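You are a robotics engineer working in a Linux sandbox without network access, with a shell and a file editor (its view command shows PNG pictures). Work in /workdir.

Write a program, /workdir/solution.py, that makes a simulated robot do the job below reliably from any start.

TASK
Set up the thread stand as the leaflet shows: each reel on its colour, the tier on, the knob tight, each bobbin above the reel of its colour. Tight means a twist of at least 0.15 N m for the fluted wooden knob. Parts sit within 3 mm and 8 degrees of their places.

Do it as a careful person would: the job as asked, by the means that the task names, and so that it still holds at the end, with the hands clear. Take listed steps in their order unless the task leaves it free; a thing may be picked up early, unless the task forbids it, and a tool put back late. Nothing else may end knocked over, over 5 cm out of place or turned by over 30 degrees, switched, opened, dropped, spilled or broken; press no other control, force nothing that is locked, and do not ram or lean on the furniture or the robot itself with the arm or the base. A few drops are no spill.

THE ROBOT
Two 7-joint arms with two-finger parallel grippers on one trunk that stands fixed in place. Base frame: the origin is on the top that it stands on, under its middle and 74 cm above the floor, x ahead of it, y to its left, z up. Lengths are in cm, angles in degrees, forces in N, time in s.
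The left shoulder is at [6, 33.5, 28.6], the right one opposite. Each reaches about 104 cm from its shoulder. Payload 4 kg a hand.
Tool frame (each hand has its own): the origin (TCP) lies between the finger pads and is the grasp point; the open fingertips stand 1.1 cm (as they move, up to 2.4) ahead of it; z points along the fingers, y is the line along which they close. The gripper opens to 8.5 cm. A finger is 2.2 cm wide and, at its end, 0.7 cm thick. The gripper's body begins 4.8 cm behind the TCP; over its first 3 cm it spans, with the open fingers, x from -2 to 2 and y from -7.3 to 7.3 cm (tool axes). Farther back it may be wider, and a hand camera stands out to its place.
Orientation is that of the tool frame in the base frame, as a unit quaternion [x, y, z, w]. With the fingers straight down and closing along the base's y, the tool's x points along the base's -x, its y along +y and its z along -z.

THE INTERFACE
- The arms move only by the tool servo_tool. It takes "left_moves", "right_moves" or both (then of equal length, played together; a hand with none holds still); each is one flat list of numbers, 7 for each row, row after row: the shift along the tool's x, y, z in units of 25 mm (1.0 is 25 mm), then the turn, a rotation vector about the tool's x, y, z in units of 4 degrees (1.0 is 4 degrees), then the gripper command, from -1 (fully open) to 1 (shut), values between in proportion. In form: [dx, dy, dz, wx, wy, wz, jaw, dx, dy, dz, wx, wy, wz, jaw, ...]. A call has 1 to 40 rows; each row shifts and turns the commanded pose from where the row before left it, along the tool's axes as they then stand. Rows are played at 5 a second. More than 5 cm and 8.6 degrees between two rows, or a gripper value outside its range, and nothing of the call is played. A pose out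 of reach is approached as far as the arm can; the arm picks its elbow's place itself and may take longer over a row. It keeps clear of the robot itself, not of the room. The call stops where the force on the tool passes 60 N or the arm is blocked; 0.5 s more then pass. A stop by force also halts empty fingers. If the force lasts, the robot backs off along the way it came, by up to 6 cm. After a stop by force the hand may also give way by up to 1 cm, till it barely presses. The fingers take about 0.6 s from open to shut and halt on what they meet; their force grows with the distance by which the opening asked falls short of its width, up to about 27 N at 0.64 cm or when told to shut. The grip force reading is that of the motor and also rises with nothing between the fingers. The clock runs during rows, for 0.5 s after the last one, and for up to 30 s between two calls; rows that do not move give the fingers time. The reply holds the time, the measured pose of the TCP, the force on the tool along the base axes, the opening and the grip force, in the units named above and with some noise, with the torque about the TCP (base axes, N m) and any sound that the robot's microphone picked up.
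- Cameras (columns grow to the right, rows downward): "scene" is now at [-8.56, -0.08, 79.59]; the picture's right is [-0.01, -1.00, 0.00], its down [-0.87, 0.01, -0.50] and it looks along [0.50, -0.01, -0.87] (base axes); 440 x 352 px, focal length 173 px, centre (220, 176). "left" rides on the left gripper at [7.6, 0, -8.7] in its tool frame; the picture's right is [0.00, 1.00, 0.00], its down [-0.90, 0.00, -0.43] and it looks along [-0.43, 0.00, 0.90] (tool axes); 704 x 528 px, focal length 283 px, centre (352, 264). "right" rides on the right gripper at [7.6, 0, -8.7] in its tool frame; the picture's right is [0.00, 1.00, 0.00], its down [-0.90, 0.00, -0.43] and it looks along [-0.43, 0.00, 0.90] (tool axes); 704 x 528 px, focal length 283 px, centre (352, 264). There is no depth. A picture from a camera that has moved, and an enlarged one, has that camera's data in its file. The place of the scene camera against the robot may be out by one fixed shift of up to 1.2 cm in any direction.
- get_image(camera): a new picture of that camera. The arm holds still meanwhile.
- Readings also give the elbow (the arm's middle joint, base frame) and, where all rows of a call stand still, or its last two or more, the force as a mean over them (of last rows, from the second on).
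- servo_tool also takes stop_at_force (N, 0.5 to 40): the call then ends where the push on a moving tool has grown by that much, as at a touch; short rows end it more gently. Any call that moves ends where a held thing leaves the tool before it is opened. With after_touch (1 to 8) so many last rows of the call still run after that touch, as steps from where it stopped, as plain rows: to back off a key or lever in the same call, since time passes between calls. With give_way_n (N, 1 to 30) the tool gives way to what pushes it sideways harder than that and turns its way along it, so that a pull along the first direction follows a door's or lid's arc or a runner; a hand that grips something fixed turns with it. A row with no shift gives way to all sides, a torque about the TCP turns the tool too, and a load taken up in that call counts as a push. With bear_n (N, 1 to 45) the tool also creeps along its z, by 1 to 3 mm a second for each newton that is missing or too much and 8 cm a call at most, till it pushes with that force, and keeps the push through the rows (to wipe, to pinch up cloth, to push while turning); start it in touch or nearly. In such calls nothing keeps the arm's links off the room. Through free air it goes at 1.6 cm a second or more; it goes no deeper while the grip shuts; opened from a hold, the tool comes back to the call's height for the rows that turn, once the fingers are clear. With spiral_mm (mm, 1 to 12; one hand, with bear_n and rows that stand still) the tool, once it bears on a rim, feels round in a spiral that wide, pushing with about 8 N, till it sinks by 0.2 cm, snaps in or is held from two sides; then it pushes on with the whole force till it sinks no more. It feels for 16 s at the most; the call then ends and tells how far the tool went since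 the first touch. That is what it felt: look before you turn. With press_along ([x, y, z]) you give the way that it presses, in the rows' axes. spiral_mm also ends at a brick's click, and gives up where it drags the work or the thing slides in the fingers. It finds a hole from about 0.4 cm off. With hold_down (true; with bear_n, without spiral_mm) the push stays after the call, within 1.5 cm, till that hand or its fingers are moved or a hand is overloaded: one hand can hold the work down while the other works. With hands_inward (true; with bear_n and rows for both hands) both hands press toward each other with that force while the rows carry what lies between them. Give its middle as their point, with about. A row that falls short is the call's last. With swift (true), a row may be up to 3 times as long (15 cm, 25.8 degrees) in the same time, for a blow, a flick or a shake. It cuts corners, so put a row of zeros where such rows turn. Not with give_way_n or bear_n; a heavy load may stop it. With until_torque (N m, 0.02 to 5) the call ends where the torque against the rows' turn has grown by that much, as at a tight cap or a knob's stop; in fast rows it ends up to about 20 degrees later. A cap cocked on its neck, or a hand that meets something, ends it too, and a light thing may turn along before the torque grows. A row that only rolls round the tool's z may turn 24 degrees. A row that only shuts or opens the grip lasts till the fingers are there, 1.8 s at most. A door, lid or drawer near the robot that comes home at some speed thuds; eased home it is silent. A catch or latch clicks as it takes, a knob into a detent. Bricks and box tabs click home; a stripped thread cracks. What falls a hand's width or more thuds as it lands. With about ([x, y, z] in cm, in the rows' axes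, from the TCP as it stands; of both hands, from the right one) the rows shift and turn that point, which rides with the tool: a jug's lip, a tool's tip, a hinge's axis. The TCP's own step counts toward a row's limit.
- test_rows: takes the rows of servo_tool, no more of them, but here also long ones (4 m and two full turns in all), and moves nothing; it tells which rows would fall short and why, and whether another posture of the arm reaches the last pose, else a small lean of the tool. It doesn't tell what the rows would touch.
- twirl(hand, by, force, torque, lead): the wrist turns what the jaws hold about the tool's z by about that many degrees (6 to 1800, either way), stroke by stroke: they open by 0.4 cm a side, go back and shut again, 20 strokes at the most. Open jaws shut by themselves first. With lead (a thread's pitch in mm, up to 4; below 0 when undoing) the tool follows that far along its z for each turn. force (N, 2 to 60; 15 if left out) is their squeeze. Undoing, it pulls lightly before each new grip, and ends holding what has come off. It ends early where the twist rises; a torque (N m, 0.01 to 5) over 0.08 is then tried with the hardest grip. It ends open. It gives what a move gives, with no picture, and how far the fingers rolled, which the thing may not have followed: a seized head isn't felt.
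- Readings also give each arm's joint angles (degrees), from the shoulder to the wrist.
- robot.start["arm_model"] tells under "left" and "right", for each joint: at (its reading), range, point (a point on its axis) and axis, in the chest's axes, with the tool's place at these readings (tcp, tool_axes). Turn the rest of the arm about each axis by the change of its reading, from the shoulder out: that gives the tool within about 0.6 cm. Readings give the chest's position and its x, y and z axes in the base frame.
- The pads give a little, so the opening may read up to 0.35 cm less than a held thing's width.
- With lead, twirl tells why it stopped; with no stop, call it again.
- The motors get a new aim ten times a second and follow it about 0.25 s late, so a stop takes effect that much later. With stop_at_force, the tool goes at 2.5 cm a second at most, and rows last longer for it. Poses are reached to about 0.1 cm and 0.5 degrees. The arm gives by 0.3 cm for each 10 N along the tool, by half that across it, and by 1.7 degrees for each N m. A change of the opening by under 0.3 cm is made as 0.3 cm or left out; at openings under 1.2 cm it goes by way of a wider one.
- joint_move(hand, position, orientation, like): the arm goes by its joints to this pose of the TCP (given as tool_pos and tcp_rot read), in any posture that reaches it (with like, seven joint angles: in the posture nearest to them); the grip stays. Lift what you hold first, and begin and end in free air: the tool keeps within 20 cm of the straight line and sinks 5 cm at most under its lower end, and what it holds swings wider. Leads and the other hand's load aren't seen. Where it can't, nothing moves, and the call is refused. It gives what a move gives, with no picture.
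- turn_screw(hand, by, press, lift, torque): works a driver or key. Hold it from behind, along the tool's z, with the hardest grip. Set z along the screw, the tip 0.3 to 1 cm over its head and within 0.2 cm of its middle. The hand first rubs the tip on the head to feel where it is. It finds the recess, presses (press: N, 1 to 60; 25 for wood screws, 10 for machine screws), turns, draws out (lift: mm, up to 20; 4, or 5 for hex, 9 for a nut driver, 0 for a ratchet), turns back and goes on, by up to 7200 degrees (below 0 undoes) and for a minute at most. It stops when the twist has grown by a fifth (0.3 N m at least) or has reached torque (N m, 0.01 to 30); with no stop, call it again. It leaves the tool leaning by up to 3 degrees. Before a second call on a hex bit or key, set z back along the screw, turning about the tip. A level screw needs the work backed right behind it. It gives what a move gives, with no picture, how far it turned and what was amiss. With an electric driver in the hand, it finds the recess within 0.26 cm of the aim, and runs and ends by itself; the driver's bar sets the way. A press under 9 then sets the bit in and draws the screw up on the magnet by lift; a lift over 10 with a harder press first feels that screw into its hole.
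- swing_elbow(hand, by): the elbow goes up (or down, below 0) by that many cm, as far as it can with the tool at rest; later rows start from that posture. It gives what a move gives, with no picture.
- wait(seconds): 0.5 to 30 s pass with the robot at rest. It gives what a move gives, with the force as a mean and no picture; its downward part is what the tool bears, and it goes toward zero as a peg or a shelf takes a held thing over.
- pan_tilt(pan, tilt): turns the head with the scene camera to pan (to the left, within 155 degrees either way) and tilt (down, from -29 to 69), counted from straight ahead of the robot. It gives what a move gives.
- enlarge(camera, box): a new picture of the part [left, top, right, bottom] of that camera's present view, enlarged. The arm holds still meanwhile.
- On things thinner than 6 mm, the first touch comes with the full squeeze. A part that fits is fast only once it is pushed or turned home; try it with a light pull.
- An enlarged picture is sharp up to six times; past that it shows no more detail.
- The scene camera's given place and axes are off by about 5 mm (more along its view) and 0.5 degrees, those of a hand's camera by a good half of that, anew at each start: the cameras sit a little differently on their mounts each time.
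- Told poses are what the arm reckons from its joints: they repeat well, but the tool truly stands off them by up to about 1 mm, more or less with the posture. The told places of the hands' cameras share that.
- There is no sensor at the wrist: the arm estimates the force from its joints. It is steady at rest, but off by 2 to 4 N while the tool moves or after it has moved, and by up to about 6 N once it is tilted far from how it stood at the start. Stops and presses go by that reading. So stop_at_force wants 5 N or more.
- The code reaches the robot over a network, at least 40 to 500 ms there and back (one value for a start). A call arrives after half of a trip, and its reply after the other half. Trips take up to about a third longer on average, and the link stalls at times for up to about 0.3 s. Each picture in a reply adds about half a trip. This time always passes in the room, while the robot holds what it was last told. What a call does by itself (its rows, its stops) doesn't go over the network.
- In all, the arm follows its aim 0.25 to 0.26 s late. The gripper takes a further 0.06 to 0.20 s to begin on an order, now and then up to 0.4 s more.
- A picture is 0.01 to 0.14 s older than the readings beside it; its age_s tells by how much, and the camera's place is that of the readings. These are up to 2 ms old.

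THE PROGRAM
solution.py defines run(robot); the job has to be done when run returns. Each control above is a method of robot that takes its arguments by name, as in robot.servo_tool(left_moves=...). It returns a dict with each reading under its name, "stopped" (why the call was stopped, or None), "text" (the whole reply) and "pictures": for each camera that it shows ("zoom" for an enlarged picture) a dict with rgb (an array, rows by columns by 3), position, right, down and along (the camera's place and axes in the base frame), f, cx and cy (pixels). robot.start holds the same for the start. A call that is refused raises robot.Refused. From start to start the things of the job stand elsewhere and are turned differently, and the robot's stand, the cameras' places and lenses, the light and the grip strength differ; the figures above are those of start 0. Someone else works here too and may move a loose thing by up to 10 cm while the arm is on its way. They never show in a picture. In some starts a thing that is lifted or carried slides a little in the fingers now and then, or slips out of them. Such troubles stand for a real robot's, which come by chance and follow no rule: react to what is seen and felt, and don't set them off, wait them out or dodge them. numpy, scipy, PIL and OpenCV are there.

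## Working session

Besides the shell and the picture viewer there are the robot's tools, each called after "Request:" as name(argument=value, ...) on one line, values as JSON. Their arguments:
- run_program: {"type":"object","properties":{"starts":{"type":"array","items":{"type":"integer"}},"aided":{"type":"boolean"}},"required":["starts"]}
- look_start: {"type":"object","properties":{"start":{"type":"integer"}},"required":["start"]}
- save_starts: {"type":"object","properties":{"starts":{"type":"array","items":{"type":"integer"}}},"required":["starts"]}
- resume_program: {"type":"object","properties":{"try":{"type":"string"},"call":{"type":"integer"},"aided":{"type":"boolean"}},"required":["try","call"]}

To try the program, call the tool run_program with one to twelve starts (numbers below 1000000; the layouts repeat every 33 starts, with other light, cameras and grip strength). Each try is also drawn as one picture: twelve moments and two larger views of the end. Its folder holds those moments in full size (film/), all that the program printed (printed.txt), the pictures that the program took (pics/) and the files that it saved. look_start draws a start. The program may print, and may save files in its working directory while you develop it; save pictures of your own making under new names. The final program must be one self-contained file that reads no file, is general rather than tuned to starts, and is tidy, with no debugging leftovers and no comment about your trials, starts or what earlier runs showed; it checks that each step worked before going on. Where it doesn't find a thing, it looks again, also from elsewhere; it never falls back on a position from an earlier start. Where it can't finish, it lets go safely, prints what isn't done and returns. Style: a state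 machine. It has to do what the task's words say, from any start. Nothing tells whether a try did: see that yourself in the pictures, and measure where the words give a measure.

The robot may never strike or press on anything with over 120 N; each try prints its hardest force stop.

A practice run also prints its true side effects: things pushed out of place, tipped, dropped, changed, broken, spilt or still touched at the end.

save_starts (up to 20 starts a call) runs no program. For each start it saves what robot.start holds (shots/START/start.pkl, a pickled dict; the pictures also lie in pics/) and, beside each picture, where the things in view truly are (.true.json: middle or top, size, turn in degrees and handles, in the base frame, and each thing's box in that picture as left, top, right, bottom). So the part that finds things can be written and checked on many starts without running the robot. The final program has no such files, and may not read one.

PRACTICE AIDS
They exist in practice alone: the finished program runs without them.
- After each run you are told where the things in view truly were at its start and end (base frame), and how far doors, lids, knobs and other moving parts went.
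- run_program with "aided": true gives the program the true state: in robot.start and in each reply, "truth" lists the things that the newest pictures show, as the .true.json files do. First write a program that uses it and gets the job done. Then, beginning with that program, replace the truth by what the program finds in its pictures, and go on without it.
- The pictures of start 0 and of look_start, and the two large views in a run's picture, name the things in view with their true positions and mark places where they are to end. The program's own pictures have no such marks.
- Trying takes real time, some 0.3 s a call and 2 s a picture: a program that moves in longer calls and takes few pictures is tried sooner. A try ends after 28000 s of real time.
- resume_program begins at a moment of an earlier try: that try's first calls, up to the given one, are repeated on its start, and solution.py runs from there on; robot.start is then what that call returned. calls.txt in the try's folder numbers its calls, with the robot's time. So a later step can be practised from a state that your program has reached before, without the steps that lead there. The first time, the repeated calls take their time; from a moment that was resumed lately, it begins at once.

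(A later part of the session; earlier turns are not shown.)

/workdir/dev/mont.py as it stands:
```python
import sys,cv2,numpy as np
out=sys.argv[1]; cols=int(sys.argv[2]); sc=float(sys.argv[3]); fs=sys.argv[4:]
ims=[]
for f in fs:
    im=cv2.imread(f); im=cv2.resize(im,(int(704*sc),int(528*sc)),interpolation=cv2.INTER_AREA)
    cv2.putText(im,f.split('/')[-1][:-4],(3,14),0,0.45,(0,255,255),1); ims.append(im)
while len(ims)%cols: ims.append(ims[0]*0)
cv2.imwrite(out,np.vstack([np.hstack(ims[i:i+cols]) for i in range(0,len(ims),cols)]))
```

Request:
run_program(starts=[0,1,2,3,5,6,8,10,16,17,18,27])

```text
start 0: the program ran to its end; ended at 34 s after 18 calls; force stops 0; side effects: none; picture: runs/008_start0/film.png
truly, at the start (base frame, cm): thread stand base middle [51.8, 10.5, 6.8], turned 45.0 degrees; bobbin tier middle [66.7, 26.9, 2.4], turned -133.0 degrees; red cotton reel middle [42.9, -1.9, 3.3], turned 45.0 degrees; red wound bobbin middle [76.2, 35.8, 0.6], turned 47.0 degrees; orange cotton reel middle [67.7, 3.2, 3.3], turned -23.0 degrees; orange wound bobbin middle [59.0, 19.1, 1.7], turned 87.0 degrees; yellow cotton reel middle [45.4, 22.3, 1.3], turned -130.0 degrees; yellow wound bobbin middle [61.0, -3.2, 1.7], turned 153.0 degrees; green cotton reel middle [40.8, -19.0, 3.3], turned 149.0 degrees; green wound bobbin middle [74.4, 16.2, 1.7], turned 147.0 degrees; blue cotton reel middle [30.5, -11.6, 3.3], turned 36.0 degrees; blue wound bobbin middle [81.8, 28.0, 0.6], turned -18.0 degrees; purple cotton reel middle [20.6, -5.9, 2.2], turned -24.0 degrees; purple wound bobbin middle [68.1, 13.5, 1.7], turned -106.0 degrees; pink cotton reel middle [34.7, 5.0, 3.3], turned 101.0 degrees; pink wound bobbin middle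 [59.0, -0.2, 1.7], turned -136.0 degrees
truly, at the end (base frame, cm): thread stand base middle [51.8, 10.5, 6.8], turned 45.0 degrees; bobbin tier middle [66.7, 26.9, 2.4], turned -133.0 degrees; red cotton reel middle [42.9, -1.9, 3.3], turned 45.0 degrees; red wound bobbin middle [76.2, 35.8, 0.6], turned 47.0 degrees; orange cotton reel middle [67.7, 3.2, 3.3], turned -23.0 degrees; orange wound bobbin middle [59.0, 19.1, 1.7], turned 87.0 degrees; yellow cotton reel middle [45.4, 22.3, 1.3], turned -130.0 degrees; yellow wound bobbin middle [61.0, -3.2, 1.7], turned 153.0 degrees; green cotton reel middle [40.8, -19.0, 3.3], turned 149.0 degrees; green wound bobbin middle [74.4, 16.2, 1.7], turned 147.0 degrees; blue cotton reel middle [30.5, -11.6, 3.3], turned 36.0 degrees; blue wound bobbin middle [81.8, 28.0, 0.6], turned -18.0 degrees; purple cotton reel middle [20.6, -5.9, 2.2], turned -24.0 degrees; purple wound bobbin middle [68.1, 13.5, 1.7], turned -106.0 degrees; pink cotton reel middle [34.7, 5.0, 3.3], turned 101.0 degrees; pink wound bobbin middle [59.0, -0.2, 1.7], turned -136.0 degrees
home left 9.3 [42.0, 48.03, 40.01] [-21.5, 10.4, 1.7, 77.8, -0.3, 91.9, 1.2] None
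home right 18.8 [42.03, -48.03, 40.04] [-25.0, 10.5, -2.8, 77.7, 0.6, 91.8, 0.3] None
mat 53.0 9.0 44
go right [ 24.4 -18.   32.3] 40 8 err [-0.06  0.09  0.04] 0.1 -0.1 None [1.3, -17.3, -24.8, 116.1, -9.9, 72.3, 17.0] [-6.8, -33.91, 68.69]
go right [ 42. -48.  40.] -22 0 err [-0.13 -0.07  0.05] -0.1 0.1 None [-21.0, 10.1, 2.6, 78.1, -0.6, 91.7, 1.5] [12.71, -36.11, 70.01]
go left [40.2  5.4 32.3] -39 8 err [-0.03 -0.09 -0.03] 0.2 0.0 None [17.5, 14.4, -27.6, 89.3, 7.6, 70.1, -6.7] [15.9, 30.49, 69.41]
go left [54.9 18.5 32.3] -17 8 err [0.11 0.06 0.03] -0.5 -0.0 None [4.0, 23.2, -19.0, 76.0, 8.3, 74.0, -5.4] [22.4, 32.4, 67.27]
go left [66.5 32.2 31.6] -1 15 err [-0.06  0.08 -0.04] 0.4 -0.1 None [-6.0, 31.0, -12.1, 65.7, 7.4, 69.1, -4.5] [27.38, 35.81, 64.68]

start 1: the program ran to its end; ended at 33 s after 18 calls; force stops 0; side effects: none; picture: runs/008_start1/film.png
truly, at the start (base frame, cm): thread stand base middle [49.2, 4.0, 6.8], turned 90.0 degrees; bobbin tier middle [44.8, 26.9, 2.4], turned -53.0 degrees; red cotton reel middle [49.2, -9.5, 3.3], turned -75.0 degrees; red wound bobbin middle [68.8, 32.5, 0.6], turned 92.0 degrees; orange cotton reel middle [68.0, 15.3, 1.3], turned -89.0 degrees; orange wound bobbin middle [46.9, 14.8, 1.7], turned -4.0 degrees; yellow cotton reel middle [49.9, -31.0, 1.3], turned 12.0 degrees; yellow wound bobbin middle [63.1, 6.1, 1.7], turned 28.0 degrees; green cotton reel middle [61.6, -26.7, 3.3], turned -162.0 degrees; green wound bobbin middle [63.0, -5.0, 1.7], turned -27.0 degrees; blue cotton reel middle [52.2, -19.9, 3.3], turned 41.0 degrees; blue wound bobbin middle [56.4, 42.5, 0.6], turned -2.0 degrees; purple cotton reel middle [35.0, -26.1, 1.3], turned 93.0 degrees; purple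 wound bobbin middle [60.4, 23.5, 1.7], turned -32.0 degrees; pink cotton reel middle [62.7, 1.4, 3.3], turned 77.0 degrees; pink wound bobbin middle [37.9, 9.9, 1.1], turned 48.0 degrees
truly, at the end (base frame, cm): thread stand base middle [49.2, 4.0, 6.8], turned 90.0 degrees; bobbin tier middle [44.8, 26.9, 2.4], turned -53.0 degrees; red cotton reel middle [49.2, -9.5, 3.3], turned -75.0 degrees; red wound bobbin middle [68.8, 32.5, 0.6], turned 92.0 degrees; orange cotton reel middle [68.0, 15.3, 1.3], turned -89.0 degrees; orange wound bobbin middle [46.9, 14.8, 1.7], turned -4.0 degrees; yellow cotton reel middle [49.9, -31.0, 1.3], turned 12.0 degrees; yellow wound bobbin middle [63.1, 6.1, 1.7], turned 28.0 degrees; green cotton reel middle [61.6, -26.7, 3.3], turned -162.0 degrees; green wound bobbin middle [63.0, -5.0, 1.7], turned -27.0 degrees; blue cotton reel middle [52.2, -19.9, 3.3], turned 41.0 degrees; blue wound bobbin middle [56.4, 42.5, 0.6], turned -2.0 degrees; purple cotton reel middle [35.0, -26.1, 1.3], turned 93.0 degrees; purple wound bobbin middle [60.4, 23.5, 1.7], turned -32.0 degrees; pink cotton reel middle [62.7, 1.4, 3.3], turned 77.0 degrees; pink wound bobbin middle [37.9, 9.9, 1.1], turned 48.0 degrees
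home left 8.7 [42.02, 48.01, 40.0] [-19.2, 10.2, 4.5, 78.0, -0.8, 91.7, 1.8] None
home right 18.4 [41.99, -48.01, 40.03] [-23.7, 10.3, -0.9, 77.8, 0.0, 91.7, 0.7] None
mat 51.0 4.0 90
go right [ 44.7 -29.6  32.3] 6 8 err [-0.11  0.08 -0.07] 0.1 -0.3 None [-7.4, 6.1, -13.9, 97.9, 2.0, 68.5, -1.1] [10.21, -34.11, 70.37]
go right [ 45.6 -10.2  32.3] 30 8 err [0.03 0.01 0.06] -0.3 0.1 None [11.5, 16.3, -24.5, 86.3, 7.6, 70.8, -6.4] [17.39, -31.29, 69.0]
go right [ 42. -48.  40.] -22 0 err [ 0.15 -0.16 -0.03] 0.6 -0.0 None [-22.0, 10.6, 1.5, 77.6, -0.5, 91.8, 2.0] [13.01, -36.41, 69.89]
go left [45.2 17.4 32.3] -22 8 err [ 0.07 -0.07  0.08] 0.1 -0.2 None [5.2, 11.2, -20.1, 92.1, 4.5, 69.6, -3.7] [14.0, 32.9, 69.9]
go left [44.7 36.5 32.3] 4 8 err [-0.05  0.15 -0.12] 0.2 0.1 None [-12.1, 5.6, -6.5, 98.5, 0.0, 67.9, 0.9] [9.81, 34.4, 70.5]

start 2: the program ran to its end; ended at 32 s after 18 calls; force stops 0; side effects: none; picture: runs/008_start2/film.png
truly, at the start (base frame, cm): thread stand base middle [49.2, -6.0, 6.8], turned 90.0 degrees; bobbin tier middle [46.4, 14.5, 2.4], turned 90.0 degrees; red cotton reel middle [50.3, -19.3, 3.3], turned 162.0 degrees; red wound bobbin middle [62.7, 32.9, 0.6], turned -52.0 degrees; orange cotton reel middle [65.0, -15.3, 3.3], turned 151.0 degrees; orange wound bobbin middle [57.9, 17.4, 1.7], turned -33.0 degrees; yellow cotton reel middle [35.8, -26.8, 1.3], turned 86.0 degrees; yellow wound bobbin middle [62.0, -9.9, 1.7], turned -70.0 degrees; green cotton reel middle [64.9, -35.9, 3.3], turned -174.0 degrees; green wound bobbin middle [55.2, 11.5, 1.7], turned -70.0 degrees; blue cotton reel middle [54.6, -32.6, 3.3], turned -45.0 degrees; blue wound bobbin middle [48.7, 29.3, 0.6], turned 65.0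 degrees; purple cotton reel middle [41.5, -40.3, 2.2], turned -97.0 degrees; purple wound bobbin middle [61.9, -5.5, 1.7], turned 100.0 degrees; pink cotton reel middle [58.2, -23.9, 3.3], turned 24.0 degrees; pink wound bobbin middle [66.5, 11.4, 1.1], turned -26.0 degrees
truly, at the end (base frame, cm): thread stand base middle [49.2, -6.0, 6.8], turned 90.0 degrees; bobbin tier middle [46.4, 14.5, 2.4], turned 90.0 degrees; red cotton reel middle [50.3, -19.3, 3.3], turned 162.0 degrees; red wound bobbin middle [62.7, 32.9, 0.6], turned -52.0 degrees; orange cotton reel middle [65.0, -15.3, 3.3], turned 151.0 degrees; orange wound bobbin middle [57.9, 17.4, 1.7], turned -33.0 degrees; yellow cotton reel middle [35.8, -26.8, 1.3], turned 86.0 degrees; yellow wound bobbin middle [62.0, -9.9, 1.7], turned -70.0 degrees; green cotton reel middle [64.9, -35.9, 3.3], turned -174.0 degrees; green wound bobbin middle [55.2, 11.5, 1.7], turned -70.0 degrees; blue cotton reel middle [54.6, -32.6, 3.3], turned -45.0 degrees; blue wound bobbin middle [48.7, 29.3, 0.6], turned 65.0 degrees; purple cotton reel middle [41.5, -40.3, 2.2], turned -97.0 degrees; purple wound bobbin middle [61.9, -5.5, 1.7], turned 100.0 degrees; pink cotton reel middle [58.2, -23.9, 3.3], turned 24.0 degrees; pink wound bobbin middle [66.5, 11.4, 1.1], turned -26.0 degrees
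home left 8.6 [41.99, 47.99, 40.05] [-20.4, 10.1, 3.3, 78.0, -0.8, 91.7, 1.7] None
home right 17.5 [41.96, -48.0, 40.04] [-20.6, 10.3, 3.0, 77.8, -0.6, 91.9, 1.4] None
mat 52.0 -7.0 90
go right [ 45.7 -39.1  32.3] -8 8 err [ 0.05  0.03 -0.04] 0.2 -0.0 None [-12.1, 7.5, -3.8, 96.1, 0.7, 68.4, 0.3] [11.22, -34.69, 70.31]
go right [ 46.  -20.   32.3] 19 8 err [-0.04  0.05  0.04] -0.2 0.0 None [4.4, 10.5, -16.1, 92.8, 3.1, 69.1, -2.4] [13.5, -33.01, 69.99]
go right [ 42. -48.  40.] -22 0 err [ 0.03 -0.11  0.01] -0.0 0.1 None [-19.5, 10.3, 4.3, 77.9, -0.6, 91.8, 1.7] [12.99, -36.01, 70.0]
go left [46.7  7.4 32.3] -33 8 err [ 0.09  0.07 -0.24] -0.0 -0.3 None [15.2, 20.0, -24.2, 81.9, 9.3, 72.3, -7.2] [19.81, 29.91, 68.18]
go left [45.8 27.  32.3] -9 8 err [-0.14  0.   -0.04] 0.1 -0.1 None [-3.9, 7.8, -14.0, 96.0, 2.0, 68.5, -1.3] [11.5, 33.9, 70.33]

start 3: the program ran to its end; ended at 35 s after 18 calls; force stops 0; side effects: none; picture: runs/008_start3/film.png
truly, at the start (base frame, cm): thread stand base middle [51.9, 8.0, 6.8], turned 9.0 degrees; bobbin tier middle [46.4, 29.5, 2.4], turned 90.0 degrees; red cotton reel middle [47.8, -5.7, 3.3], turned 111.0 degrees; red wound bobbin middle [65.7, 48.3, 0.6], turned -46.0 degrees; orange cotton reel middle [63.9, -16.6, 3.3], turned 81.0 degrees; orange wound bobbin middle [57.6, 22.7, 1.7], turned 160.0 degrees; yellow cotton reel middle [54.8, -13.7, 3.3], turned 30.0 degrees; yellow wound bobbin middle [49.7, -11.9, 1.7], turned -69.0 degrees; green cotton reel middle [67.2, -24.1, 1.3], turned 37.0 degrees; green wound bobbin middle [64.3, 11.3, 1.7], turned 151.0 degrees; blue cotton reel middle [54.1, -19.8, 3.3], turned -22.0 degrees; blue wound bobbin middle [49.4, 39.4, 1.7], turned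 19.0 degrees; purple cotton reel middle [43.7, -26.6, 2.2], turned 38.0 degrees; purple wound bobbin middle [66.5, 23.5, 1.1], turned -84.0 degrees; pink cotton reel middle [64.6, -11.3, 3.3], turned -130.0 degrees; pink wound bobbin middle [36.0, 2.8, 0.6], turned 67.0 degrees
truly, at the end (base frame, cm): thread stand base middle [51.9, 8.0, 6.8], turned 9.0 degrees; bobbin tier middle [46.4, 29.5, 2.4], turned 90.0 degrees; red cotton reel middle [47.8, -5.7, 3.3], turned 111.0 degrees; red wound bobbin middle [65.7, 48.3, 0.6], turned -46.0 degrees; orange cotton reel middle [63.9, -16.6, 3.3], turned 81.0 degrees; orange wound bobbin middle [57.6, 22.7, 1.7], turned 160.0 degrees; yellow cotton reel middle [54.8, -13.7, 3.3], turned 30.0 degrees; yellow wound bobbin middle [49.7, -11.9, 1.7], turned -69.0 degrees; green cotton reel middle [67.2, -24.1, 1.3], turned 37.0 degrees; green wound bobbin middle [64.3, 11.3, 1.7], turned 151.0 degrees; blue cotton reel middle [54.1, -19.8, 3.3], turned -22.0 degrees; blue wound bobbin middle [49.4, 39.4, 1.7], turned 19.0 degrees; purple cotton reel middle [43.7, -26.6, 2.2], turned 38.0 degrees; purple wound bobbin middle [66.5, 23.5, 1.1], turned -84.0 degrees; pink cotton reel middle [64.6, -11.3, 3.3], turned -130.0 degrees; pink wound bobbin middle [36.0, 2.8, 0.6], turned 67.0 degrees
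home left 9.5 [41.96, 48.02, 40.0] [-20.6, 10.2, 3.0, 78.1, -0.7, 91.7, 1.8] None
home right 18.9 [42.06, -48.01, 40.02] [-22.6, 10.6, 0.1, 77.5, 0.0, 92.1, 1.0] None
mat 51.0 10.0 90
go right [ 44.8 -24.4  32.3] 13 8 err [0.05 0.05 0.  ] -0.1 0.2 None [-1.9, 7.4, -16.3, 96.5, 2.6, 68.2, -2.0] [11.21, -33.71, 70.3]
go right [45.9 -4.7 32.3] 36 8 err [-0.01  0.02  0.05] -0.1 -0.2 None [18.2, 21.0, -25.1, 80.1, 9.8, 73.0, -7.6] [20.3, -28.89, 68.0]
go right [ 42. -48.  40.] -22 0 err [-0.02 -0.18 -0.22] 0.2 0.2 None [-21.1, 10.2, 2.9, 78.4, -0.8, 91.2, 2.1] [12.81, -36.19, 70.01]
go left [44.9 22.7 32.3] -16 8 err [-0.15 -0.05 -0.1 ] -0.2 -0.3 None [2.0, 8.1, -14.8, 95.8, 2.5, 68.7, -1.5] [11.8, 33.4, 70.31]
go left [44.8 41.7 32.3] 12 8 err [ 0.01  0.12 -0.03] -0.2 -0.1 None [-14.3, 6.9, -0.9, 96.7, -0.6, 68.5, 1.8] [10.7, 34.8, 70.41]

start 5: the program ran to its end; ended at 38 s after 18 calls; force stops 0; side effects: none; picture: runs/008_start5/film.png
truly, at the start (base frame, cm): thread stand base middle [49.5, 9.9, 6.8], turned 126.0 degrees; bobbin tier middle [64.3, 26.9, 2.4], turned 45.0 degrees; red cotton reel middle [42.9, -1.9, 3.3], turned 45.0 degrees; red wound bobbin middle [81.6, 23.6, 1.7], turned -105.0 degrees; orange cotton reel middle [71.3, 8.0, 3.3], turned 152.0 degrees; orange wound bobbin middle [78.8, 19.1, 1.7], turned 108.0 degrees; yellow cotton reel middle [28.4, 1.3, 3.3], turned -95.0 degrees; yellow wound bobbin middle [53.4, 23.8, 1.7], turned 76.0 degrees; green cotton reel middle [42.7, -19.4, 3.3], turned 43.0 degrees; green wound bobbin middle [63.4, 5.6, 1.7], turned -81.0 degrees; blue cotton reel middle [35.1, -12.4, 3.3], turned -28.0 degrees; blue wound bobbin middle [83.5, 31.9, 0.6], turned -157.0 degrees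; purple cotton reel middle [21.3, -11.1, 2.2], turned 69.0 degrees; purple wound bobbin middle [62.1, -0.7, 1.7], turned 104.0 degrees; pink cotton reel middle [35.9, 2.6, 3.3], turned 59.0 degrees; pink wound bobbin middle [70.4, 1.5, 0.6], turned -90.0 degrees
truly, at the end (base frame, cm): thread stand base middle [49.5, 9.9, 6.8], turned 126.0 degrees; bobbin tier middle [64.3, 26.9, 2.4], turned 45.0 degrees; red cotton reel middle [42.9, -1.9, 3.3], turned 45.0 degrees; red wound bobbin middle [81.6, 23.6, 1.7], turned -105.0 degrees; orange cotton reel middle [71.3, 8.0, 3.3], turned 152.0 degrees; orange wound bobbin middle [78.8, 19.1, 1.7], turned 108.0 degrees; yellow cotton reel middle [28.4, 1.3, 3.3], turned -95.0 degrees; yellow wound bobbin middle [53.4, 23.8, 1.7], turned 76.0 degrees; green cotton reel middle [42.7, -19.4, 3.3], turned 43.0 degrees; green wound bobbin middle [63.4, 5.6, 1.7], turned -81.0 degrees; blue cotton reel middle [35.1, -12.4, 3.3], turned -28.0 degrees; blue wound bobbin middle [83.5, 31.9, 0.6], turned -157.0 degrees; purple cotton reel middle [21.3, -11.1, 2.2], turned 69.0 degrees; purple wound bobbin middle [62.1, -0.7, 1.7], turned 104.0 degrees; pink cotton reel middle [35.9, 2.6, 3.3], turned 59.0 degrees; pink wound bobbin middle [70.4, 1.5, 0.6], turned -90.0 degrees
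home left 9.5 [41.96, 48.01, 39.97] [-20.3, 10.2, 3.3, 78.1, -0.7, 91.7, 1.6] None
home right 19.2 [42.01, -47.99, 39.96] [-24.0, 10.6, -1.4, 77.6, 0.2, 92.0, 0.9] None
mat 54.0 9.0 46
go right [ 26.  -18.5  32.3] 37 8 err [ 0.02  0.07 -0.09] -0.1 0.1 None [-0.7, -15.8, -25.5, 115.5, -8.7, 71.1, 14.5] [-5.69, -33.52, 68.99]
go right [ 42. -48.  40.] -22 0 err [ 0.14 -0.11 -0.03] -0.1 0.0 None [-21.8, 10.6, 1.3, 77.6, -0.1, 91.8, 1.0] [12.99, -36.4, 69.91]
go left [41.4  5.  32.3] -39 8 err [ 0.11 -0.06 -0.02] -0.0 -0.3 None [16.6, 16.4, -28.7, 86.9, 8.8, 71.0, -7.4] [17.31, 30.32, 68.99]
go left [55.6 18.7 32.3] -17 8 err [-0.06  0.09  0.09] -0.1 0.1 None [3.8, 23.6, -18.6, 75.3, 8.1, 74.0, -5.5] [22.69, 32.5, 67.19]
go left [66.7 32.8 31.6] -1 15 err [0.03 0.06 0.05] 0.4 0.2 None [-6.2, 31.1, -11.6, 65.2, 7.5, 69.1, -4.5] [27.5, 35.92, 64.7]

start 6: the program ran to its end; ended at 34 s after 18 calls; force stops 0; side effects: none; picture: runs/008_start6/film.png
truly, at the start (base frame, cm): thread stand base middle [51.8, 10.5, 6.8], turned 45.0 degrees; bobbin tier middle [66.3, 19.4, 2.4], turned -132.0 degrees; red cotton reel middle [42.9, -1.9, 3.3], turned 45.0 degrees; red wound bobbin middle [84.4, 26.2, 0.6], turned -97.0 degrees; orange cotton reel middle [29.3, 7.6, 1.3], turned 38.0 degrees; orange wound bobbin middle [75.5, 15.8, 1.7], turned 62.0 degrees; yellow cotton reel middle [57.3, -0.2, 3.3], turned -41.0 degrees; yellow wound bobbin middle [62.1, 1.1, 1.7], turned -170.0 degrees; green cotton reel middle [37.3, -21.1, 2.2], turned 162.0 degrees; green wound bobbin middle [49.7, 26.1, 1.0], turned -140.0 degrees; blue cotton reel middle [39.6, -11.7, 3.3], turned -76.0 degrees; blue wound bobbin middle [69.0, 33.2, 1.7], turned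 -130.0 degrees; purple cotton reel middle [19.5, -5.5, 2.2], turned 127.0 degrees; purple wound bobbin middle [70.2, 5.9, 1.7], turned -28.0 degrees; pink cotton reel middle [47.7, -13.7, 3.3], turned 120.0 degrees; pink wound bobbin middle [75.4, 6.2, 0.6], turned -111.0 degrees
truly, at the end (base frame, cm): thread stand base middle [51.8, 10.5, 6.8], turned 45.0 degrees; bobbin tier middle [66.3, 19.4, 2.4], turned -132.0 degrees; red cotton reel middle [42.9, -1.9, 3.3], turned 45.0 degrees; red wound bobbin middle [84.4, 26.2, 0.6], turned -97.0 degrees; orange cotton reel middle [29.3, 7.6, 1.3], turned 38.0 degrees; orange wound bobbin middle [75.5, 15.8, 1.7], turned 62.0 degrees; yellow cotton reel middle [57.3, -0.2, 3.3], turned -41.0 degrees; yellow wound bobbin middle [62.1, 1.1, 1.7], turned -170.0 degrees; green cotton reel middle [37.3, -21.1, 2.2], turned 162.0 degrees; green wound bobbin middle [49.7, 26.1, 1.0], turned -140.0 degrees; blue cotton reel middle [39.6, -11.7, 3.3], turned -76.0 degrees; blue wound bobbin middle [69.0, 33.2, 1.7], turned -130.0 degrees; purple cotton reel middle [19.5, -5.5, 2.2], turned 127.0 degrees; purple wound bobbin middle [70.2, 5.9, 1.7], turned -28.0 degrees; pink cotton reel middle [47.7, -13.7, 3.3], turned 120.0 degrees; pink wound bobbin middle [75.4, 6.2, 0.6], turned -111.0 degrees
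home left 8.9 [42.01, 48.06, 40.03] [-21.4, 10.2, 1.9, 78.0, -0.4, 91.7, 1.4] None
home right 18.5 [42.03, -47.99, 40.01] [-22.6, 10.4, 0.2, 77.8, 0.0, 91.8, 0.8] None
mat 54.0 7.0 44
go right [ 25.1 -19.6  32.3] 36 8 err [-0.09 -0.    0.05] 0.0 0.2 None [-0.4, -18.2, -22.6, 116.8, -9.5, 72.3, 16.7] [-7.4, -33.5, 68.5]
go right [41.2 -4.6 32.3] 39 8 err [ 0.08  0.03 -0.11] 0.0 -0.1 None [12.2, 17.6, -36.2, 86.9, 12.0, 71.2, -10.2] [18.3, -30.99, 68.8]
go right [ 42. -48.  40.] -22 0 err [-0.04 -0.11 -0.07] -0.1 -0.0 None [-27.3, 10.5, -5.3, 77.9, 0.8, 91.6, 0.0] [12.52, -37.0, 70.0]
go left [55.9 16.7 32.3] -19 8 err [ 0.04 -0.03 -0.03] 0.1 -0.2 None [8.8, 25.0, -14.8, 72.9, 6.8, 75.0, -4.6] [23.5, 30.91, 66.8]
go left [67.5 30.4 31.6] -3 15 err [-0.01  0.09  0.  ] -0.0 0.1 None [-3.3, 32.5, -10.7, 62.9, 6.9, 70.1, -3.7] [28.4, 34.89, 64.11]

start 8: the program ran to its end; ended at 34 s after 18 calls; force stops 0; side effects: none; picture: runs/008_start8/film.png
truly, at the start (base frame, cm): thread stand base middle [49.2, 9.0, 6.8], turned 90.0 degrees; bobbin tier middle [44.4, 30.9, 2.4], turned -109.0 degrees; red cotton reel middle [49.3, -4.9, 3.3], turned 51.0 degrees; red wound bobbin middle [48.7, 46.8, 0.6], turned -49.0 degrees; yellow cotton reel middle [60.7, -4.6, 3.3], turned 58.0 degrees; yellow wound bobbin middle [37.8, 18.9, 1.1], turned 24.0 degrees; green cotton reel middle [69.9, -23.3, 1.3], turned -97.0 degrees; green wound bobbin middle [61.0, 15.9, 1.7], turned -7.0 degrees; blue cotton reel middle [48.7, -21.1, 3.3], turned -5.0 degrees; blue wound bobbin middle [62.2, 36.7, 1.7], turned 90.0 degrees; purple cotton reel middle [34.2, -19.7, 1.3], turned -89.0 degrees; purple wound bobbin middle [62.2, 0.0, 1.7], turned 8.0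 degrees; pink cotton reel middle [63.2, 8.9, 3.3], turned -23.0 degrees; pink wound bobbin middle [65.5, 26.2, 1.7], turned -24.0 degrees; black cotton reel middle [49.1, -10.5, 3.3], turned -100.0 degrees; black wound bobbin middle [51.2, 20.2, 1.7], turned -159.0 degrees
truly, at the end (base frame, cm): thread stand base middle [49.2, 9.0, 6.8], turned 90.0 degrees; bobbin tier middle [44.4, 30.9, 2.4], turned -109.0 degrees; red cotton reel middle [49.3, -4.9, 3.3], turned 51.0 degrees; red wound bobbin middle [48.7, 46.8, 0.6], turned -49.0 degrees; orange cotton reel middle [70.6, -8.0, 1.3], turned 96.0 degrees; orange wound bobbin middle [67.1, 34.5, 1.0], turned -89.0 degrees; yellow cotton reel middle [60.7, -4.6, 3.3], turned 58.0 degrees; yellow wound bobbin middle [37.8, 18.9, 1.1], turned 24.0 degrees; green cotton reel middle [69.9, -23.3, 1.3], turned -97.0 degrees; green wound bobbin middle [61.0, 15.9, 1.7], turned -7.0 degrees; blue cotton reel middle [48.7, -21.1, 3.3], turned -5.0 degrees; blue wound bobbin middle [62.2, 36.7, 1.7], turned 90.0 degrees; purple cotton reel middle [34.2, -19.7, 1.3], turned -89.0 degrees; purple wound bobbin middle [62.2, 0.0, 1.7], turned 8.0 degrees; pink cotton reel middle [63.2, 8.9, 3.3], turned -23.0 degrees; pink wound bobbin middle [65.5, 26.2, 1.7], turned -24.0 degrees
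home left 9.2 [41.99, 47.95, 40.0] [-19.3, 10.2, 4.1, 78.0, -0.5, 91.8, 1.5] None
home right 18.5 [42.02, -48.01, 39.99] [-22.3, 10.4, 0.9, 77.8, -0.3, 91.9, 1.2] None
mat 51.0 8.0 90
go right [ 44.8 -26.2  32.3] 11 8 err [ 0.07  0.   -0.05] -0.2 0.2 None [-2.9, 6.8, -14.6, 97.1, 2.3, 68.2, -1.7] [10.78, -33.8, 70.41]
go right [45.8 -6.5 32.3] 34 8 err [-0.13 -0.02 -0.06] 0.2 -0.3 None [16.4, 19.3, -24.3, 82.5, 8.8, 72.3, -6.8] [19.3, -29.7, 68.4]
go right [ 42. -48.  40.] -22 0 err [-0.03 -0.02 -0.02] 0.2 0.3 None [-20.5, 10.0, 3.1, 78.3, -0.7, 91.4, 1.8] [12.71, -36.1, 70.0]
go left [45.  20.9 32.3] -18 8 err [ 0.1  -0.11  0.16] 0.1 -0.2 None [4.2, 9.0, -14.7, 94.3, 2.1, 69.2, -1.5] [12.42, 33.11, 70.19]
go left [44.8 40.  32.3] 9 8 err [-0.02  0.1  -0.03] 0.3 0.2 None [-11.5, 6.0, -1.1, 97.8, 0.2, 67.9, 0.5] [10.2, 34.39, 70.39]

start 10: the program ran to its end; ended at 33 s after 18 calls; force stops 0; side effects: none; picture: runs/008_start10/film.png
truly, at the start (base frame, cm): thread stand base middle [49.2, -6.0, 6.8], turned 90.0 degrees; bobbin tier middle [43.4, 18.7, 2.4], turned -70.0 degrees; red cotton reel middle [56.0, -20.0, 3.3], turned 53.0 degrees; red wound bobbin middle [59.6, 29.9, 0.6], turned -58.0 degrees; orange cotton reel middle [64.7, -26.3, 3.3], turned 127.0 degrees; orange wound bobbin middle [60.2, -12.2, 1.7], turned -24.0 degrees; yellow cotton reel middle [40.7, -28.7, 3.3], turned -62.0 degrees; yellow wound bobbin middle [57.0, 12.5, 1.7], turned -126.0 degrees; green cotton reel middle [67.9, -34.2, 1.3], turned 90.0 degrees; green wound bobbin middle [64.6, 14.4, 1.7], turned 122.0 degrees; blue cotton reel middle [55.7, -31.6, 3.3], turned 7.0 degrees; blue wound bobbin middle [62.5, 19.9, 1.7], turned -122.0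 degrees; purple cotton reel middle [36.3, -37.4, 1.3], turned -77.0 degrees; purple wound bobbin middle [47.7, 7.6, 1.7], turned -45.0 degrees; pink cotton reel middle [61.1, -17.5, 3.3], turned -87.0 degrees; pink wound bobbin middle [67.7, -11.0, 1.0], turned 87.0 degrees
truly, at the end (base frame, cm): thread stand base middle [49.2, -6.0, 6.8], turned 90.0 degrees; bobbin tier middle [43.4, 18.7, 2.4], turned -70.0 degrees; red cotton reel middle [56.0, -20.0, 3.3], turned 53.0 degrees; red wound bobbin middle [59.6, 29.9, 0.6], turned -58.0 degrees; orange cotton reel middle [64.7, -26.3, 3.3], turned 127.0 degrees; orange wound bobbin middle [60.2, -12.2, 1.7], turned -24.0 degrees; yellow cotton reel middle [40.7, -28.7, 3.3], turned -62.0 degrees; yellow wound bobbin middle [57.0, 12.5, 1.7], turned -126.0 degrees; green cotton reel middle [67.9, -34.2, 1.3], turned 90.0 degrees; green wound bobbin middle [64.6, 14.4, 1.7], turned 122.0 degrees; blue cotton reel middle [55.7, -31.6, 3.3], turned 7.0 degrees; blue wound bobbin middle [62.5, 19.9, 1.7], turned -122.0 degrees; purple cotton reel middle [36.3, -37.4, 1.3], turned -77.0 degrees; purple wound bobbin middle [47.7, 7.6, 1.7], turned -45.0 degrees; pink cotton reel middle [61.1, -17.5, 3.3], turned -87.0 degrees; pink wound bobbin middle [67.7, -11.0, 1.0], turned 87.0 degrees
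home left 8.8 [42.05, 47.95, 40.04] [-21.2, 10.4, 2.1, 77.8, -0.5, 91.9, 1.4] None
home right 18.1 [41.96, -47.99, 40.02] [-19.3, 10.2, 4.4, 78.0, -0.7, 91.7, 1.5] None
mat 53.0 -5.0 90
go right [ 46.7 -37.4  32.3] -5 8 err [-0.06  0.05  0.03] -0.0 -0.3 None [-9.4, 8.5, -3.5, 94.8, 0.4, 69.1, 0.4] [12.01, -34.51, 70.21]
go right [ 47.1 -18.2  32.3] 20 8 err [-0.01  0.05 -0.02] 0.3 0.1 None [4.7, 12.9, -18.7, 90.2, 4.5, 69.6, -3.4] [15.22, -32.8, 69.61]
go right [ 42. -48.  40.] -22 0 err [-0.14 -0.08  0.  ] -0.1 0.3 None [-21.0, 10.0, 2.5, 78.3, -0.5, 91.5, 1.4] [12.59, -36.09, 70.01]
go left [47.5  9.2 32.3] -30 8 err [ 0.13  0.   -0.11] 0.4 -0.3 None [14.9, 19.4, -21.2, 81.9, 8.0, 72.3, -6.5] [19.51, 29.99, 68.3]
go left [46.7 28.7 32.3] -7 8 err [ 0.02  0.07 -0.05] -0.1 0.2 None [-3.8, 8.6, -11.0, 95.0, 1.8, 68.3, -0.7] [12.12, 34.0, 70.2]

start 16: the program ran to its end; ended at 32 s after 18 calls; force stops 0; side effects: none; picture: runs/008_start16/film.png
truly, at the start (base frame, cm): thread stand base middle [49.2, 9.0, 6.8], turned 90.0 degrees; bobbin tier middle [43.2, 30.7, 2.4], turned -99.0 degrees; red cotton reel middle [51.7, -6.0, 3.3], turned 90.0 degrees; red wound bobbin middle [50.0, 41.0, 1.1], turned 33.0 degrees; orange cotton reel middle [56.8, -6.7, 3.3], turned 10.0 degrees; orange wound bobbin middle [67.4, 18.8, 1.0], turned -97.0 degrees; yellow cotton reel middle [64.5, -11.6, 3.3], turned -153.0 degrees; yellow wound bobbin middle [37.0, 11.4, 1.0], turned 88.0 degrees; green cotton reel middle [68.7, -15.3, 1.3], turned -87.0 degrees; green wound bobbin middle [62.3, 16.6, 1.7], turned -7.0 degrees; blue cotton reel middle [54.3, -16.5, 3.3], turned -67.0 degrees; blue wound bobbin middle [59.1, 43.1, 0.6], turned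 82.0 degrees; purple cotton reel middle [36.1, -19.1, 1.3], turned -91.0 degrees; purple wound bobbin middle [63.8, -0.2, 1.7], turned -99.0 degrees; pink cotton reel middle [62.1, 6.3, 3.3], turned 116.0 degrees; pink wound bobbin middle [58.3, 20.6, 1.7], turned 60.0 degrees
truly, at the end (base frame, cm): thread stand base middle [49.2, 9.0, 6.8], turned 90.0 degrees; bobbin tier middle [43.2, 30.7, 2.4], turned -99.0 degrees; red cotton reel middle [51.7, -6.0, 3.3], turned 90.0 degrees; red wound bobbin middle [50.0, 41.0, 1.1], turned 33.0 degrees; orange cotton reel middle [56.8, -6.7, 3.3], turned 10.0 degrees; orange wound bobbin middle [67.4, 18.8, 1.0], turned -97.0 degrees; yellow cotton reel middle [64.5, -11.6, 3.3], turned -153.0 degrees; yellow wound bobbin middle [37.0, 11.4, 1.0], turned 88.0 degrees; green cotton reel middle [68.7, -15.3, 1.3], turned -87.0 degrees; green wound bobbin middle [62.3, 16.6, 1.7], turned -7.0 degrees; blue cotton reel middle [54.3, -16.5, 3.3], turned -67.0 degrees; blue wound bobbin middle [59.1, 43.1, 0.6], turned 82.0 degrees; purple cotton reel middle [36.1, -19.1, 1.3], turned -91.0 degrees; purple wound bobbin middle [63.8, -0.2, 1.7], turned -99.0 degrees; pink cotton reel middle [62.1, 6.3, 3.3], turned 116.0 degrees; pink wound bobbin middle [58.3, 20.6, 1.7], turned 60.0 degrees
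home left 8.6 [41.98, 48.03, 40.01] [-20.9, 10.3, 2.7, 77.9, -0.7, 91.8, 1.7] None
home right 17.9 [41.99, -47.99, 39.98] [-22.7, 10.4, 0.3, 77.9, -0.1, 91.8, 1.1] None
mat 52.0 9.0 90
go right [ 45.8 -25.3  32.3] 12 8 err [ 0.09  0.01 -0.05] -0.5 -0.1 None [-2.2, 8.6, -15.3, 95.1, 2.9, 68.7, -2.5] [12.09, -33.8, 70.21]
go right [46.8 -5.6 32.3] 34 8 err [-0.14  0.02  0.01] 0.4 0.0 None [17.5, 21.0, -24.2, 80.1, 9.6, 72.8, -7.1] [20.3, -29.09, 68.0]
go right [ 42. -48.  40.] -22 0 err [-0.05 -0.13 -0.12] -0.1 -0.2 None [-20.8, 10.5, 3.0, 77.9, -0.8, 91.9, 1.6] [13.01, -36.21, 70.0]
go left [45.9 21.8 32.3] -16 8 err [ 0.14  0.02 -0.1 ] 0.2 -0.1 None [2.8, 9.9, -15.3, 93.7, 3.3, 68.7, -2.6] [13.1, 33.18, 70.11]
go left [45.8 40.9 32.3] 10 8 err [-0.02  0.05 -0.04] 0.1 -0.2 None [-13.3, 8.0, -2.1, 95.5, 0.2, 68.8, 0.6] [11.5, 34.91, 70.31]

start 17: the program ran to its end; ended at 33 s after 18 calls; force stops 0; side effects: none; picture: runs/008_start17/film.png
truly, at the start (base frame, cm): thread stand base middle [46.1, -4.8, 6.8], turned 135.0 degrees; bobbin tier middle [29.6, 7.7, 2.4], turned 135.0 degrees; red cotton reel middle [57.8, -15.1, 3.3], turned -11.0 degrees; orange cotton reel middle [57.6, -24.6, 3.3], turned -91.0 degrees; orange wound bobbin middle [47.2, 14.8, 1.7], turned -107.0 degrees; yellow cotton reel middle [47.6, -25.4, 1.3], turned 139.0 degrees; yellow wound bobbin middle [56.0, 11.5, 1.0], turned -51.0 degrees; green cotton reel middle [77.3, -21.4, 2.2], turned 118.0 degrees; green wound bobbin middle [36.6, 17.3, 1.7], turned 156.0 degrees; blue cotton reel middle [64.2, -24.2, 3.3], turned -23.0 degrees; blue wound bobbin middle [26.8, 25.2, 0.6], turned 96.0 degrees; purple cotton reel middle [62.4, -35.7, 2.2],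 turned -117.0 degrees; purple wound bobbin middle [43.1, 8.8, 1.7], turned -129.0 degrees; pink cotton reel middle [73.0, -14.3, 3.3], turned 92.0 degrees; pink wound bobbin middle [57.8, 4.7, 1.7], turned -80.0 degrees; black cotton reel middle [62.6, -2.4, 3.3], turned 60.0 degrees
truly, at the end (base frame, cm): thread stand base middle [46.1, -4.8, 6.8], turned 135.0 degrees; bobbin tier middle [29.6, 7.7, 2.4], turned 135.0 degrees; red cotton reel middle [57.8, -15.1, 3.3], turned -11.0 degrees; red wound bobbin middle [22.7, 14.5, 1.7], turned 106.0 degrees; orange cotton reel middle [57.6, -24.6, 3.3], turned -91.0 degrees; orange wound bobbin middle [47.2, 14.8, 1.7], turned -107.0 degrees; yellow cotton reel middle [47.6, -25.4, 1.3], turned 139.0 degrees; yellow wound bobbin middle [56.0, 11.5, 1.0], turned -51.0 degrees; green cotton reel middle [77.3, -21.4, 2.2], turned 118.0 degrees; green wound bobbin middle [36.6, 17.3, 1.7], turned 156.0 degrees; blue cotton reel middle [64.2, -24.2, 3.3], turned -23.0 degrees; blue wound bobbin middle [26.8, 25.2, 0.6], turned 96.0 degrees; purple cotton reel middle [62.4, -35.7, 2.2], turned -117.0 degrees; purple wound bobbin middle [43.1, 8.8, 1.7], turned -129.0 degrees; pink cotton reel middle [73.0, -14.3, 3.3], turned 92.0 degrees; pink wound bobbin middle [57.8, 4.7, 1.7], turned -80.0 degrees
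home left 8.8 [42.03, 48.06, 40.01] [-20.1, 10.4, 3.6, 77.8, -0.7, 91.8, 1.6] None
home right 18.4 [41.99, -48.0, 40.02] [-22.0, 10.3, 0.9, 77.8, 0.0, 91.8, 0.9] None
mat 48.0 -4.0 134
go right [ 64.6 -28.3  32.3] 5 8 err [0.06 0.04 0.01] 0.2 0.2 None [0.2, 33.7, -8.6, 57.9, 5.1, 80.6, -2.3] [29.3, -33.39, 63.7]
go right [ 49.8 -14.4  32.3] 24 8 err [-0.07  0.1   0.13] -0.4 -0.1 None [11.6, 18.0, -16.0, 83.0, 5.8, 71.7, -4.8] [18.72, -31.01, 68.59]
go right [ 42. -48.  40.] -22 0 err [ 0.19 -0.16 -0.2 ] 0.2 -0.2 None [-18.7, 10.8, 5.5, 77.7, -1.1, 91.9, 2.3] [13.32, -36.11, 69.9]
go left [35.6  8.  32.3] -41 8 err [-0.   -0.03 -0.11] -0.1 0.1 None [15.3, 6.7, -27.8, 98.0, 3.9, 68.0, -3.2] [10.61, 32.43, 70.39]
go left [20.  23.4 32.3] -36 8 err [-0.05 -0.02  0.1 ] 0.3 -0.1 None [6.2, -27.4, -12.3, 121.9, -8.6, 77.6, 19.4] [-13.3, 35.6, 65.88]

start 18: the program ran to its end; ended at 30 s after 17 calls; force stops 0; side effects: none; picture: runs/008_start18/film.png
truly, at the start (base frame, cm): thread stand base middle [63.9, -18.1, 6.8], turned -180.0 degrees; bobbin tier middle [83.9, -13.9, 2.4], turned -91.0 degrees; red cotton reel middle [52.1, -25.9, 3.3], turned -38.0 degrees; red wound bobbin middle [96.9, -19.5, 0.6], turned -19.0 degrees; orange cotton reel middle [43.8, -27.7, 3.3], turned -30.0 degrees; orange wound bobbin middle [75.5, -25.8, 1.7], turned 52.0 degrees; yellow cotton reel middle [37.8, -15.0, 3.3], turned -166.0 degrees; yellow wound bobbin middle [83.7, -38.4, 0.6], turned -162.0 degrees; green cotton reel middle [31.6, -33.3, 2.2], turned 160.0 degrees; green wound bobbin middle [58.7, -33.9, 1.7], turned -39.0 degrees; blue cotton reel middle [38.0, -21.9, 3.3], turned -2.0 degrees; blue wound bobbin middle [104.4, -27.1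, 0.6], turned 73.0 degrees; purple cotton reel middle [36.3, -6.5, 1.3], turned 180.0 degrees; purple wound bobbin middle [68.1, -32.9, 1.7], turned -95.0 degrees; pink cotton reel middle [32.6, -38.5, 1.3], turned -10.0 degrees; pink wound bobbin middle [53.1, -36.7, 0.6], turned 38.0 degrees
truly, at the end (base frame, cm): thread stand base middle [63.9, -18.1, 6.8], turned -180.0 degrees; bobbin tier middle [83.9, -13.9, 2.4], turned -91.0 degrees; red cotton reel middle [52.1, -25.9, 3.3], turned -38.0 degrees; red wound bobbin middle [96.9, -19.5, 0.6], turned -19.0 degrees; orange cotton reel middle [43.8, -27.7, 3.3], turned -30.0 degrees; orange wound bobbin middle [75.5, -25.8, 1.7], turned 52.0 degrees; yellow cotton reel middle [37.8, -15.0, 3.3], turned -166.0 degrees; yellow wound bobbin middle [83.7, -38.4, 0.6], turned -162.0 degrees; green cotton reel middle [31.6, -33.3, 2.2], turned 160.0 degrees; green wound bobbin middle [58.7, -33.9, 1.7], turned -39.0 degrees; blue cotton reel middle [38.0, -21.9, 3.3], turned -2.0 degrees; blue wound bobbin middle [104.4, -27.1, 0.6], turned 73.0 degrees; purple cotton reel middle [36.3, -6.5, 1.3], turned 180.0 degrees; purple wound bobbin middle [68.1, -32.9, 1.7], turned -95.0 degrees; pink cotton reel middle [32.6, -38.5, 1.3], turned -10.0 degrees; pink wound bobbin middle [53.1, -36.7, 0.6], turned 38.0 degrees
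home left 8.9 [42.01, 48.01, 40.03] [-21.3, 10.3, 2.0, 77.9, -0.5, 91.8, 1.1] None
home right 18.3 [41.96, -48.03, 40.02] [-20.2, 10.3, 3.3, 78.0, -0.5, 91.8, 1.3] None
mat 66.0 -21.0 0
go right [ 27.3 -23.7  32.3] 25 8 err [-0.02  0.03  0.01] 0.2 0.1 None [-4.2, -17.5, -18.2, 117.0, -7.2, 71.7, 13.2] [-6.8, -32.58, 68.7]
go right [ 48.9 -22.6  32.3] 14 8 err [ 0.08 -0.06 -0.06] 0.2 -0.5 None [-2.2, 14.1, -19.9, 88.8, 5.2, 70.3, -3.8] [16.0, -34.0, 69.41]
go right [ 66.9 -22.8  31.6] 10 15 err [-0.01 -0.08  0.02] 0.1 0.2 None [1.3, 33.1, -15.5, 62.6, 9.8, 70.3, -5.3] [28.8, -33.09, 63.91]
go right [ 80.  -23.6  30.7] 8 30 err [-0.09 -0.08  0.12] -0.2 -0.0 None [0.9, 42.1, -14.7, 53.3, 13.1, 55.7, -6.3] [34.09, -33.1, 59.9]

start 27: the program ran to its end; ended at 34 s after 17 calls; force stops 0; side effects: none; picture: runs/008_start27/film.png
truly, at the start (base frame, cm): thread stand base middle [64.0, -19.2, 6.8], turned 0.0 degrees; bobbin tier middle [85.7, -15.6, 2.4], turned -42.0 degrees; red cotton reel middle [49.4, -22.9, 3.3], turned 34.0 degrees; red wound bobbin middle [101.1, -30.0, 0.6], turned -94.0 degrees; orange cotton reel middle [44.6, -31.7, 3.3], turned -28.0 degrees; orange wound bobbin middle [75.0, -36.6, 1.1], turned 52.0 degrees; yellow cotton reel middle [43.3, -9.5, 3.3], turned 132.0 degrees; yellow wound bobbin middle [72.9, -32.2, 1.7], turned 33.0 degrees; green cotton reel middle [34.3, -30.9, 3.3], turned -62.0 degrees; green wound bobbin middle [88.8, -35.4, 1.7], turned 118.0 degrees; blue cotton reel middle [38.6, -23.0, 3.3], turned -49.0 degrees; blue wound bobbin middle [93.8, -34.4, 1.7], turned -73.0 degrees; purple cotton reel middle [31.6, -10.8, 2.2], turned 30.0 degrees; purple wound bobbin middle [68.8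, -31.0, 1.7], turned 82.0 degrees; pink cotton reel middle [51.7, -10.3, 3.3], turned -174.0 degrees; pink wound bobbin middle [67.1, -37.4, 1.0], turned -179.0 degrees
truly, at the end (base frame, cm): thread stand base middle [64.0, -19.2, 6.8], turned 0.0 degrees; bobbin tier middle [85.7, -15.6, 2.4], turned -42.0 degrees; red cotton reel middle [49.4, -22.9, 3.3], turned 34.0 degrees; red wound bobbin middle [101.1, -30.0, 0.6], turned -94.0 degrees; orange cotton reel middle [44.6, -31.7, 3.3], turned -28.0 degrees; orange wound bobbin middle [75.0, -36.6, 1.1], turned 52.0 degrees; yellow cotton reel middle [43.3, -9.5, 3.3], turned 132.0 degrees; yellow wound bobbin middle [72.9, -32.2, 1.7], turned 33.0 degrees; green cotton reel middle [34.3, -30.9, 3.3], turned -62.0 degrees; green wound bobbin middle [88.8, -35.4, 1.7], turned 118.0 degrees; blue cotton reel middle [38.6, -23.0, 3.3], turned -49.0 degrees; blue wound bobbin middle [93.8, -34.4, 1.7], turned -73.0 degrees; purple cotton reel middle [31.6, -10.8, 2.2], turned 30.0 degrees; purple wound bobbin middle [68.8, -31.0, 1.7], turned 82.0 degrees; pink cotton reel middle [51.7, -10.3, 3.3], turned -174.0 degrees; pink wound bobbin middle [67.1, -37.4, 1.0], turned -179.0 degrees
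home left 9.1 [41.99, 47.96, 39.98] [-19.8, 10.1, 3.8, 78.2, -0.7, 91.5, 1.6] None
home right 18.9 [42.04, -48.01, 39.97] [-21.4, 10.3, 1.8, 77.9, -0.3, 91.7, 1.0] None
mat 65.0 -23.0 0
go right [ 26.1 -25.4  32.3] 22 8 err [-0.14  0.02  0.01] 0.1 -0.2 None [-6.3, -19.9, -16.3, 118.4, -7.4, 73.2, 14.3] [-8.51, -31.99, 68.09]
go right [ 47.8 -24.3  32.3] 12 8 err [0.06 0.04 0.07] -0.1 0.1 None [-4.7, 11.7, -19.5, 91.6, 4.0, 69.3, -3.1] [14.19, -34.19, 69.78]
go right [ 65.9 -24.5  31.6] 9 15 err [ 0.03 -0.02  0.02] 0.1 -0.1 None [-0.2, 31.3, -15.3, 65.4, 9.7, 69.4, -5.5] [27.69, -33.59, 64.6]
go right [ 78.9 -25.2  30.7] 7 30 err [-0.02  0.01  0.  ] -0.1 -0.0 None [-1.1, 40.3, -15.0, 57.1, 12.3, 53.7, -6.1] [33.0, -34.13, 60.81]
```

```bash
cd /workdir; ls -la --time-style=full-iso runs | tail -14; du -sh runs; df -h /workdir | tail -1
```

```text
drwxr-xr-x  4 agent agent 4096 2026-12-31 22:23:00.314131151 +0000 006_start0
drwxr-xr-x  4 agent agent 4096 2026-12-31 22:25:51.890138388 +0000 007_start24
drwxr-xr-x  4 agent agent 4096 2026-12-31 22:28:14.482144402 +0000 008_start0
drwxr-xr-x  4 agent agent 4096 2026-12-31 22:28:33.622145210 +0000 008_start1
drwxr-xr-x  4 agent agent 4096 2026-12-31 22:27:36.598142804 +0000 008_start10
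drwxr-xr-x  4 agent agent 4096 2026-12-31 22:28:09.374144187 +0000 008_start16
drwxr-xr-x  4 agent agent 4096 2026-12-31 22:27:37.502142842 +0000 008_start17
drwxr-xr-x  4 agent agent 4096 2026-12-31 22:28:08.290144141 +0000 008_start18
drwxr-xr-x  4 agent agent 4096 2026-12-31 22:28:38.642145421 +0000 008_start2
drwxr-xr-x  4 agent agent 4096 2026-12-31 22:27:36.170142786 +0000 008_start27
drwxr-xr-x  4 agent agent 4096 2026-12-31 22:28:43.214145614 +0000 008_start3
drwxr-xr-x  4 agent agent 4096 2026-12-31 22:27:40.882142985 +0000 008_start5
drwxr-xr-x  4 agent agent 4096 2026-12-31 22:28:10.974144254 +0000 008_start6
drwxr-xr-x  4 agent agent 4096 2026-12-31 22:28:39.530145459 +0000 008_start8
168M	runs
/dev/vda        252G  1.7G   80G   3% /
```

```bash
cd /workdir; python3 dev/mont.py v/a.png 2 1 runs/008_start16/pics/*_zoom.png
```

```text
(no output)
```

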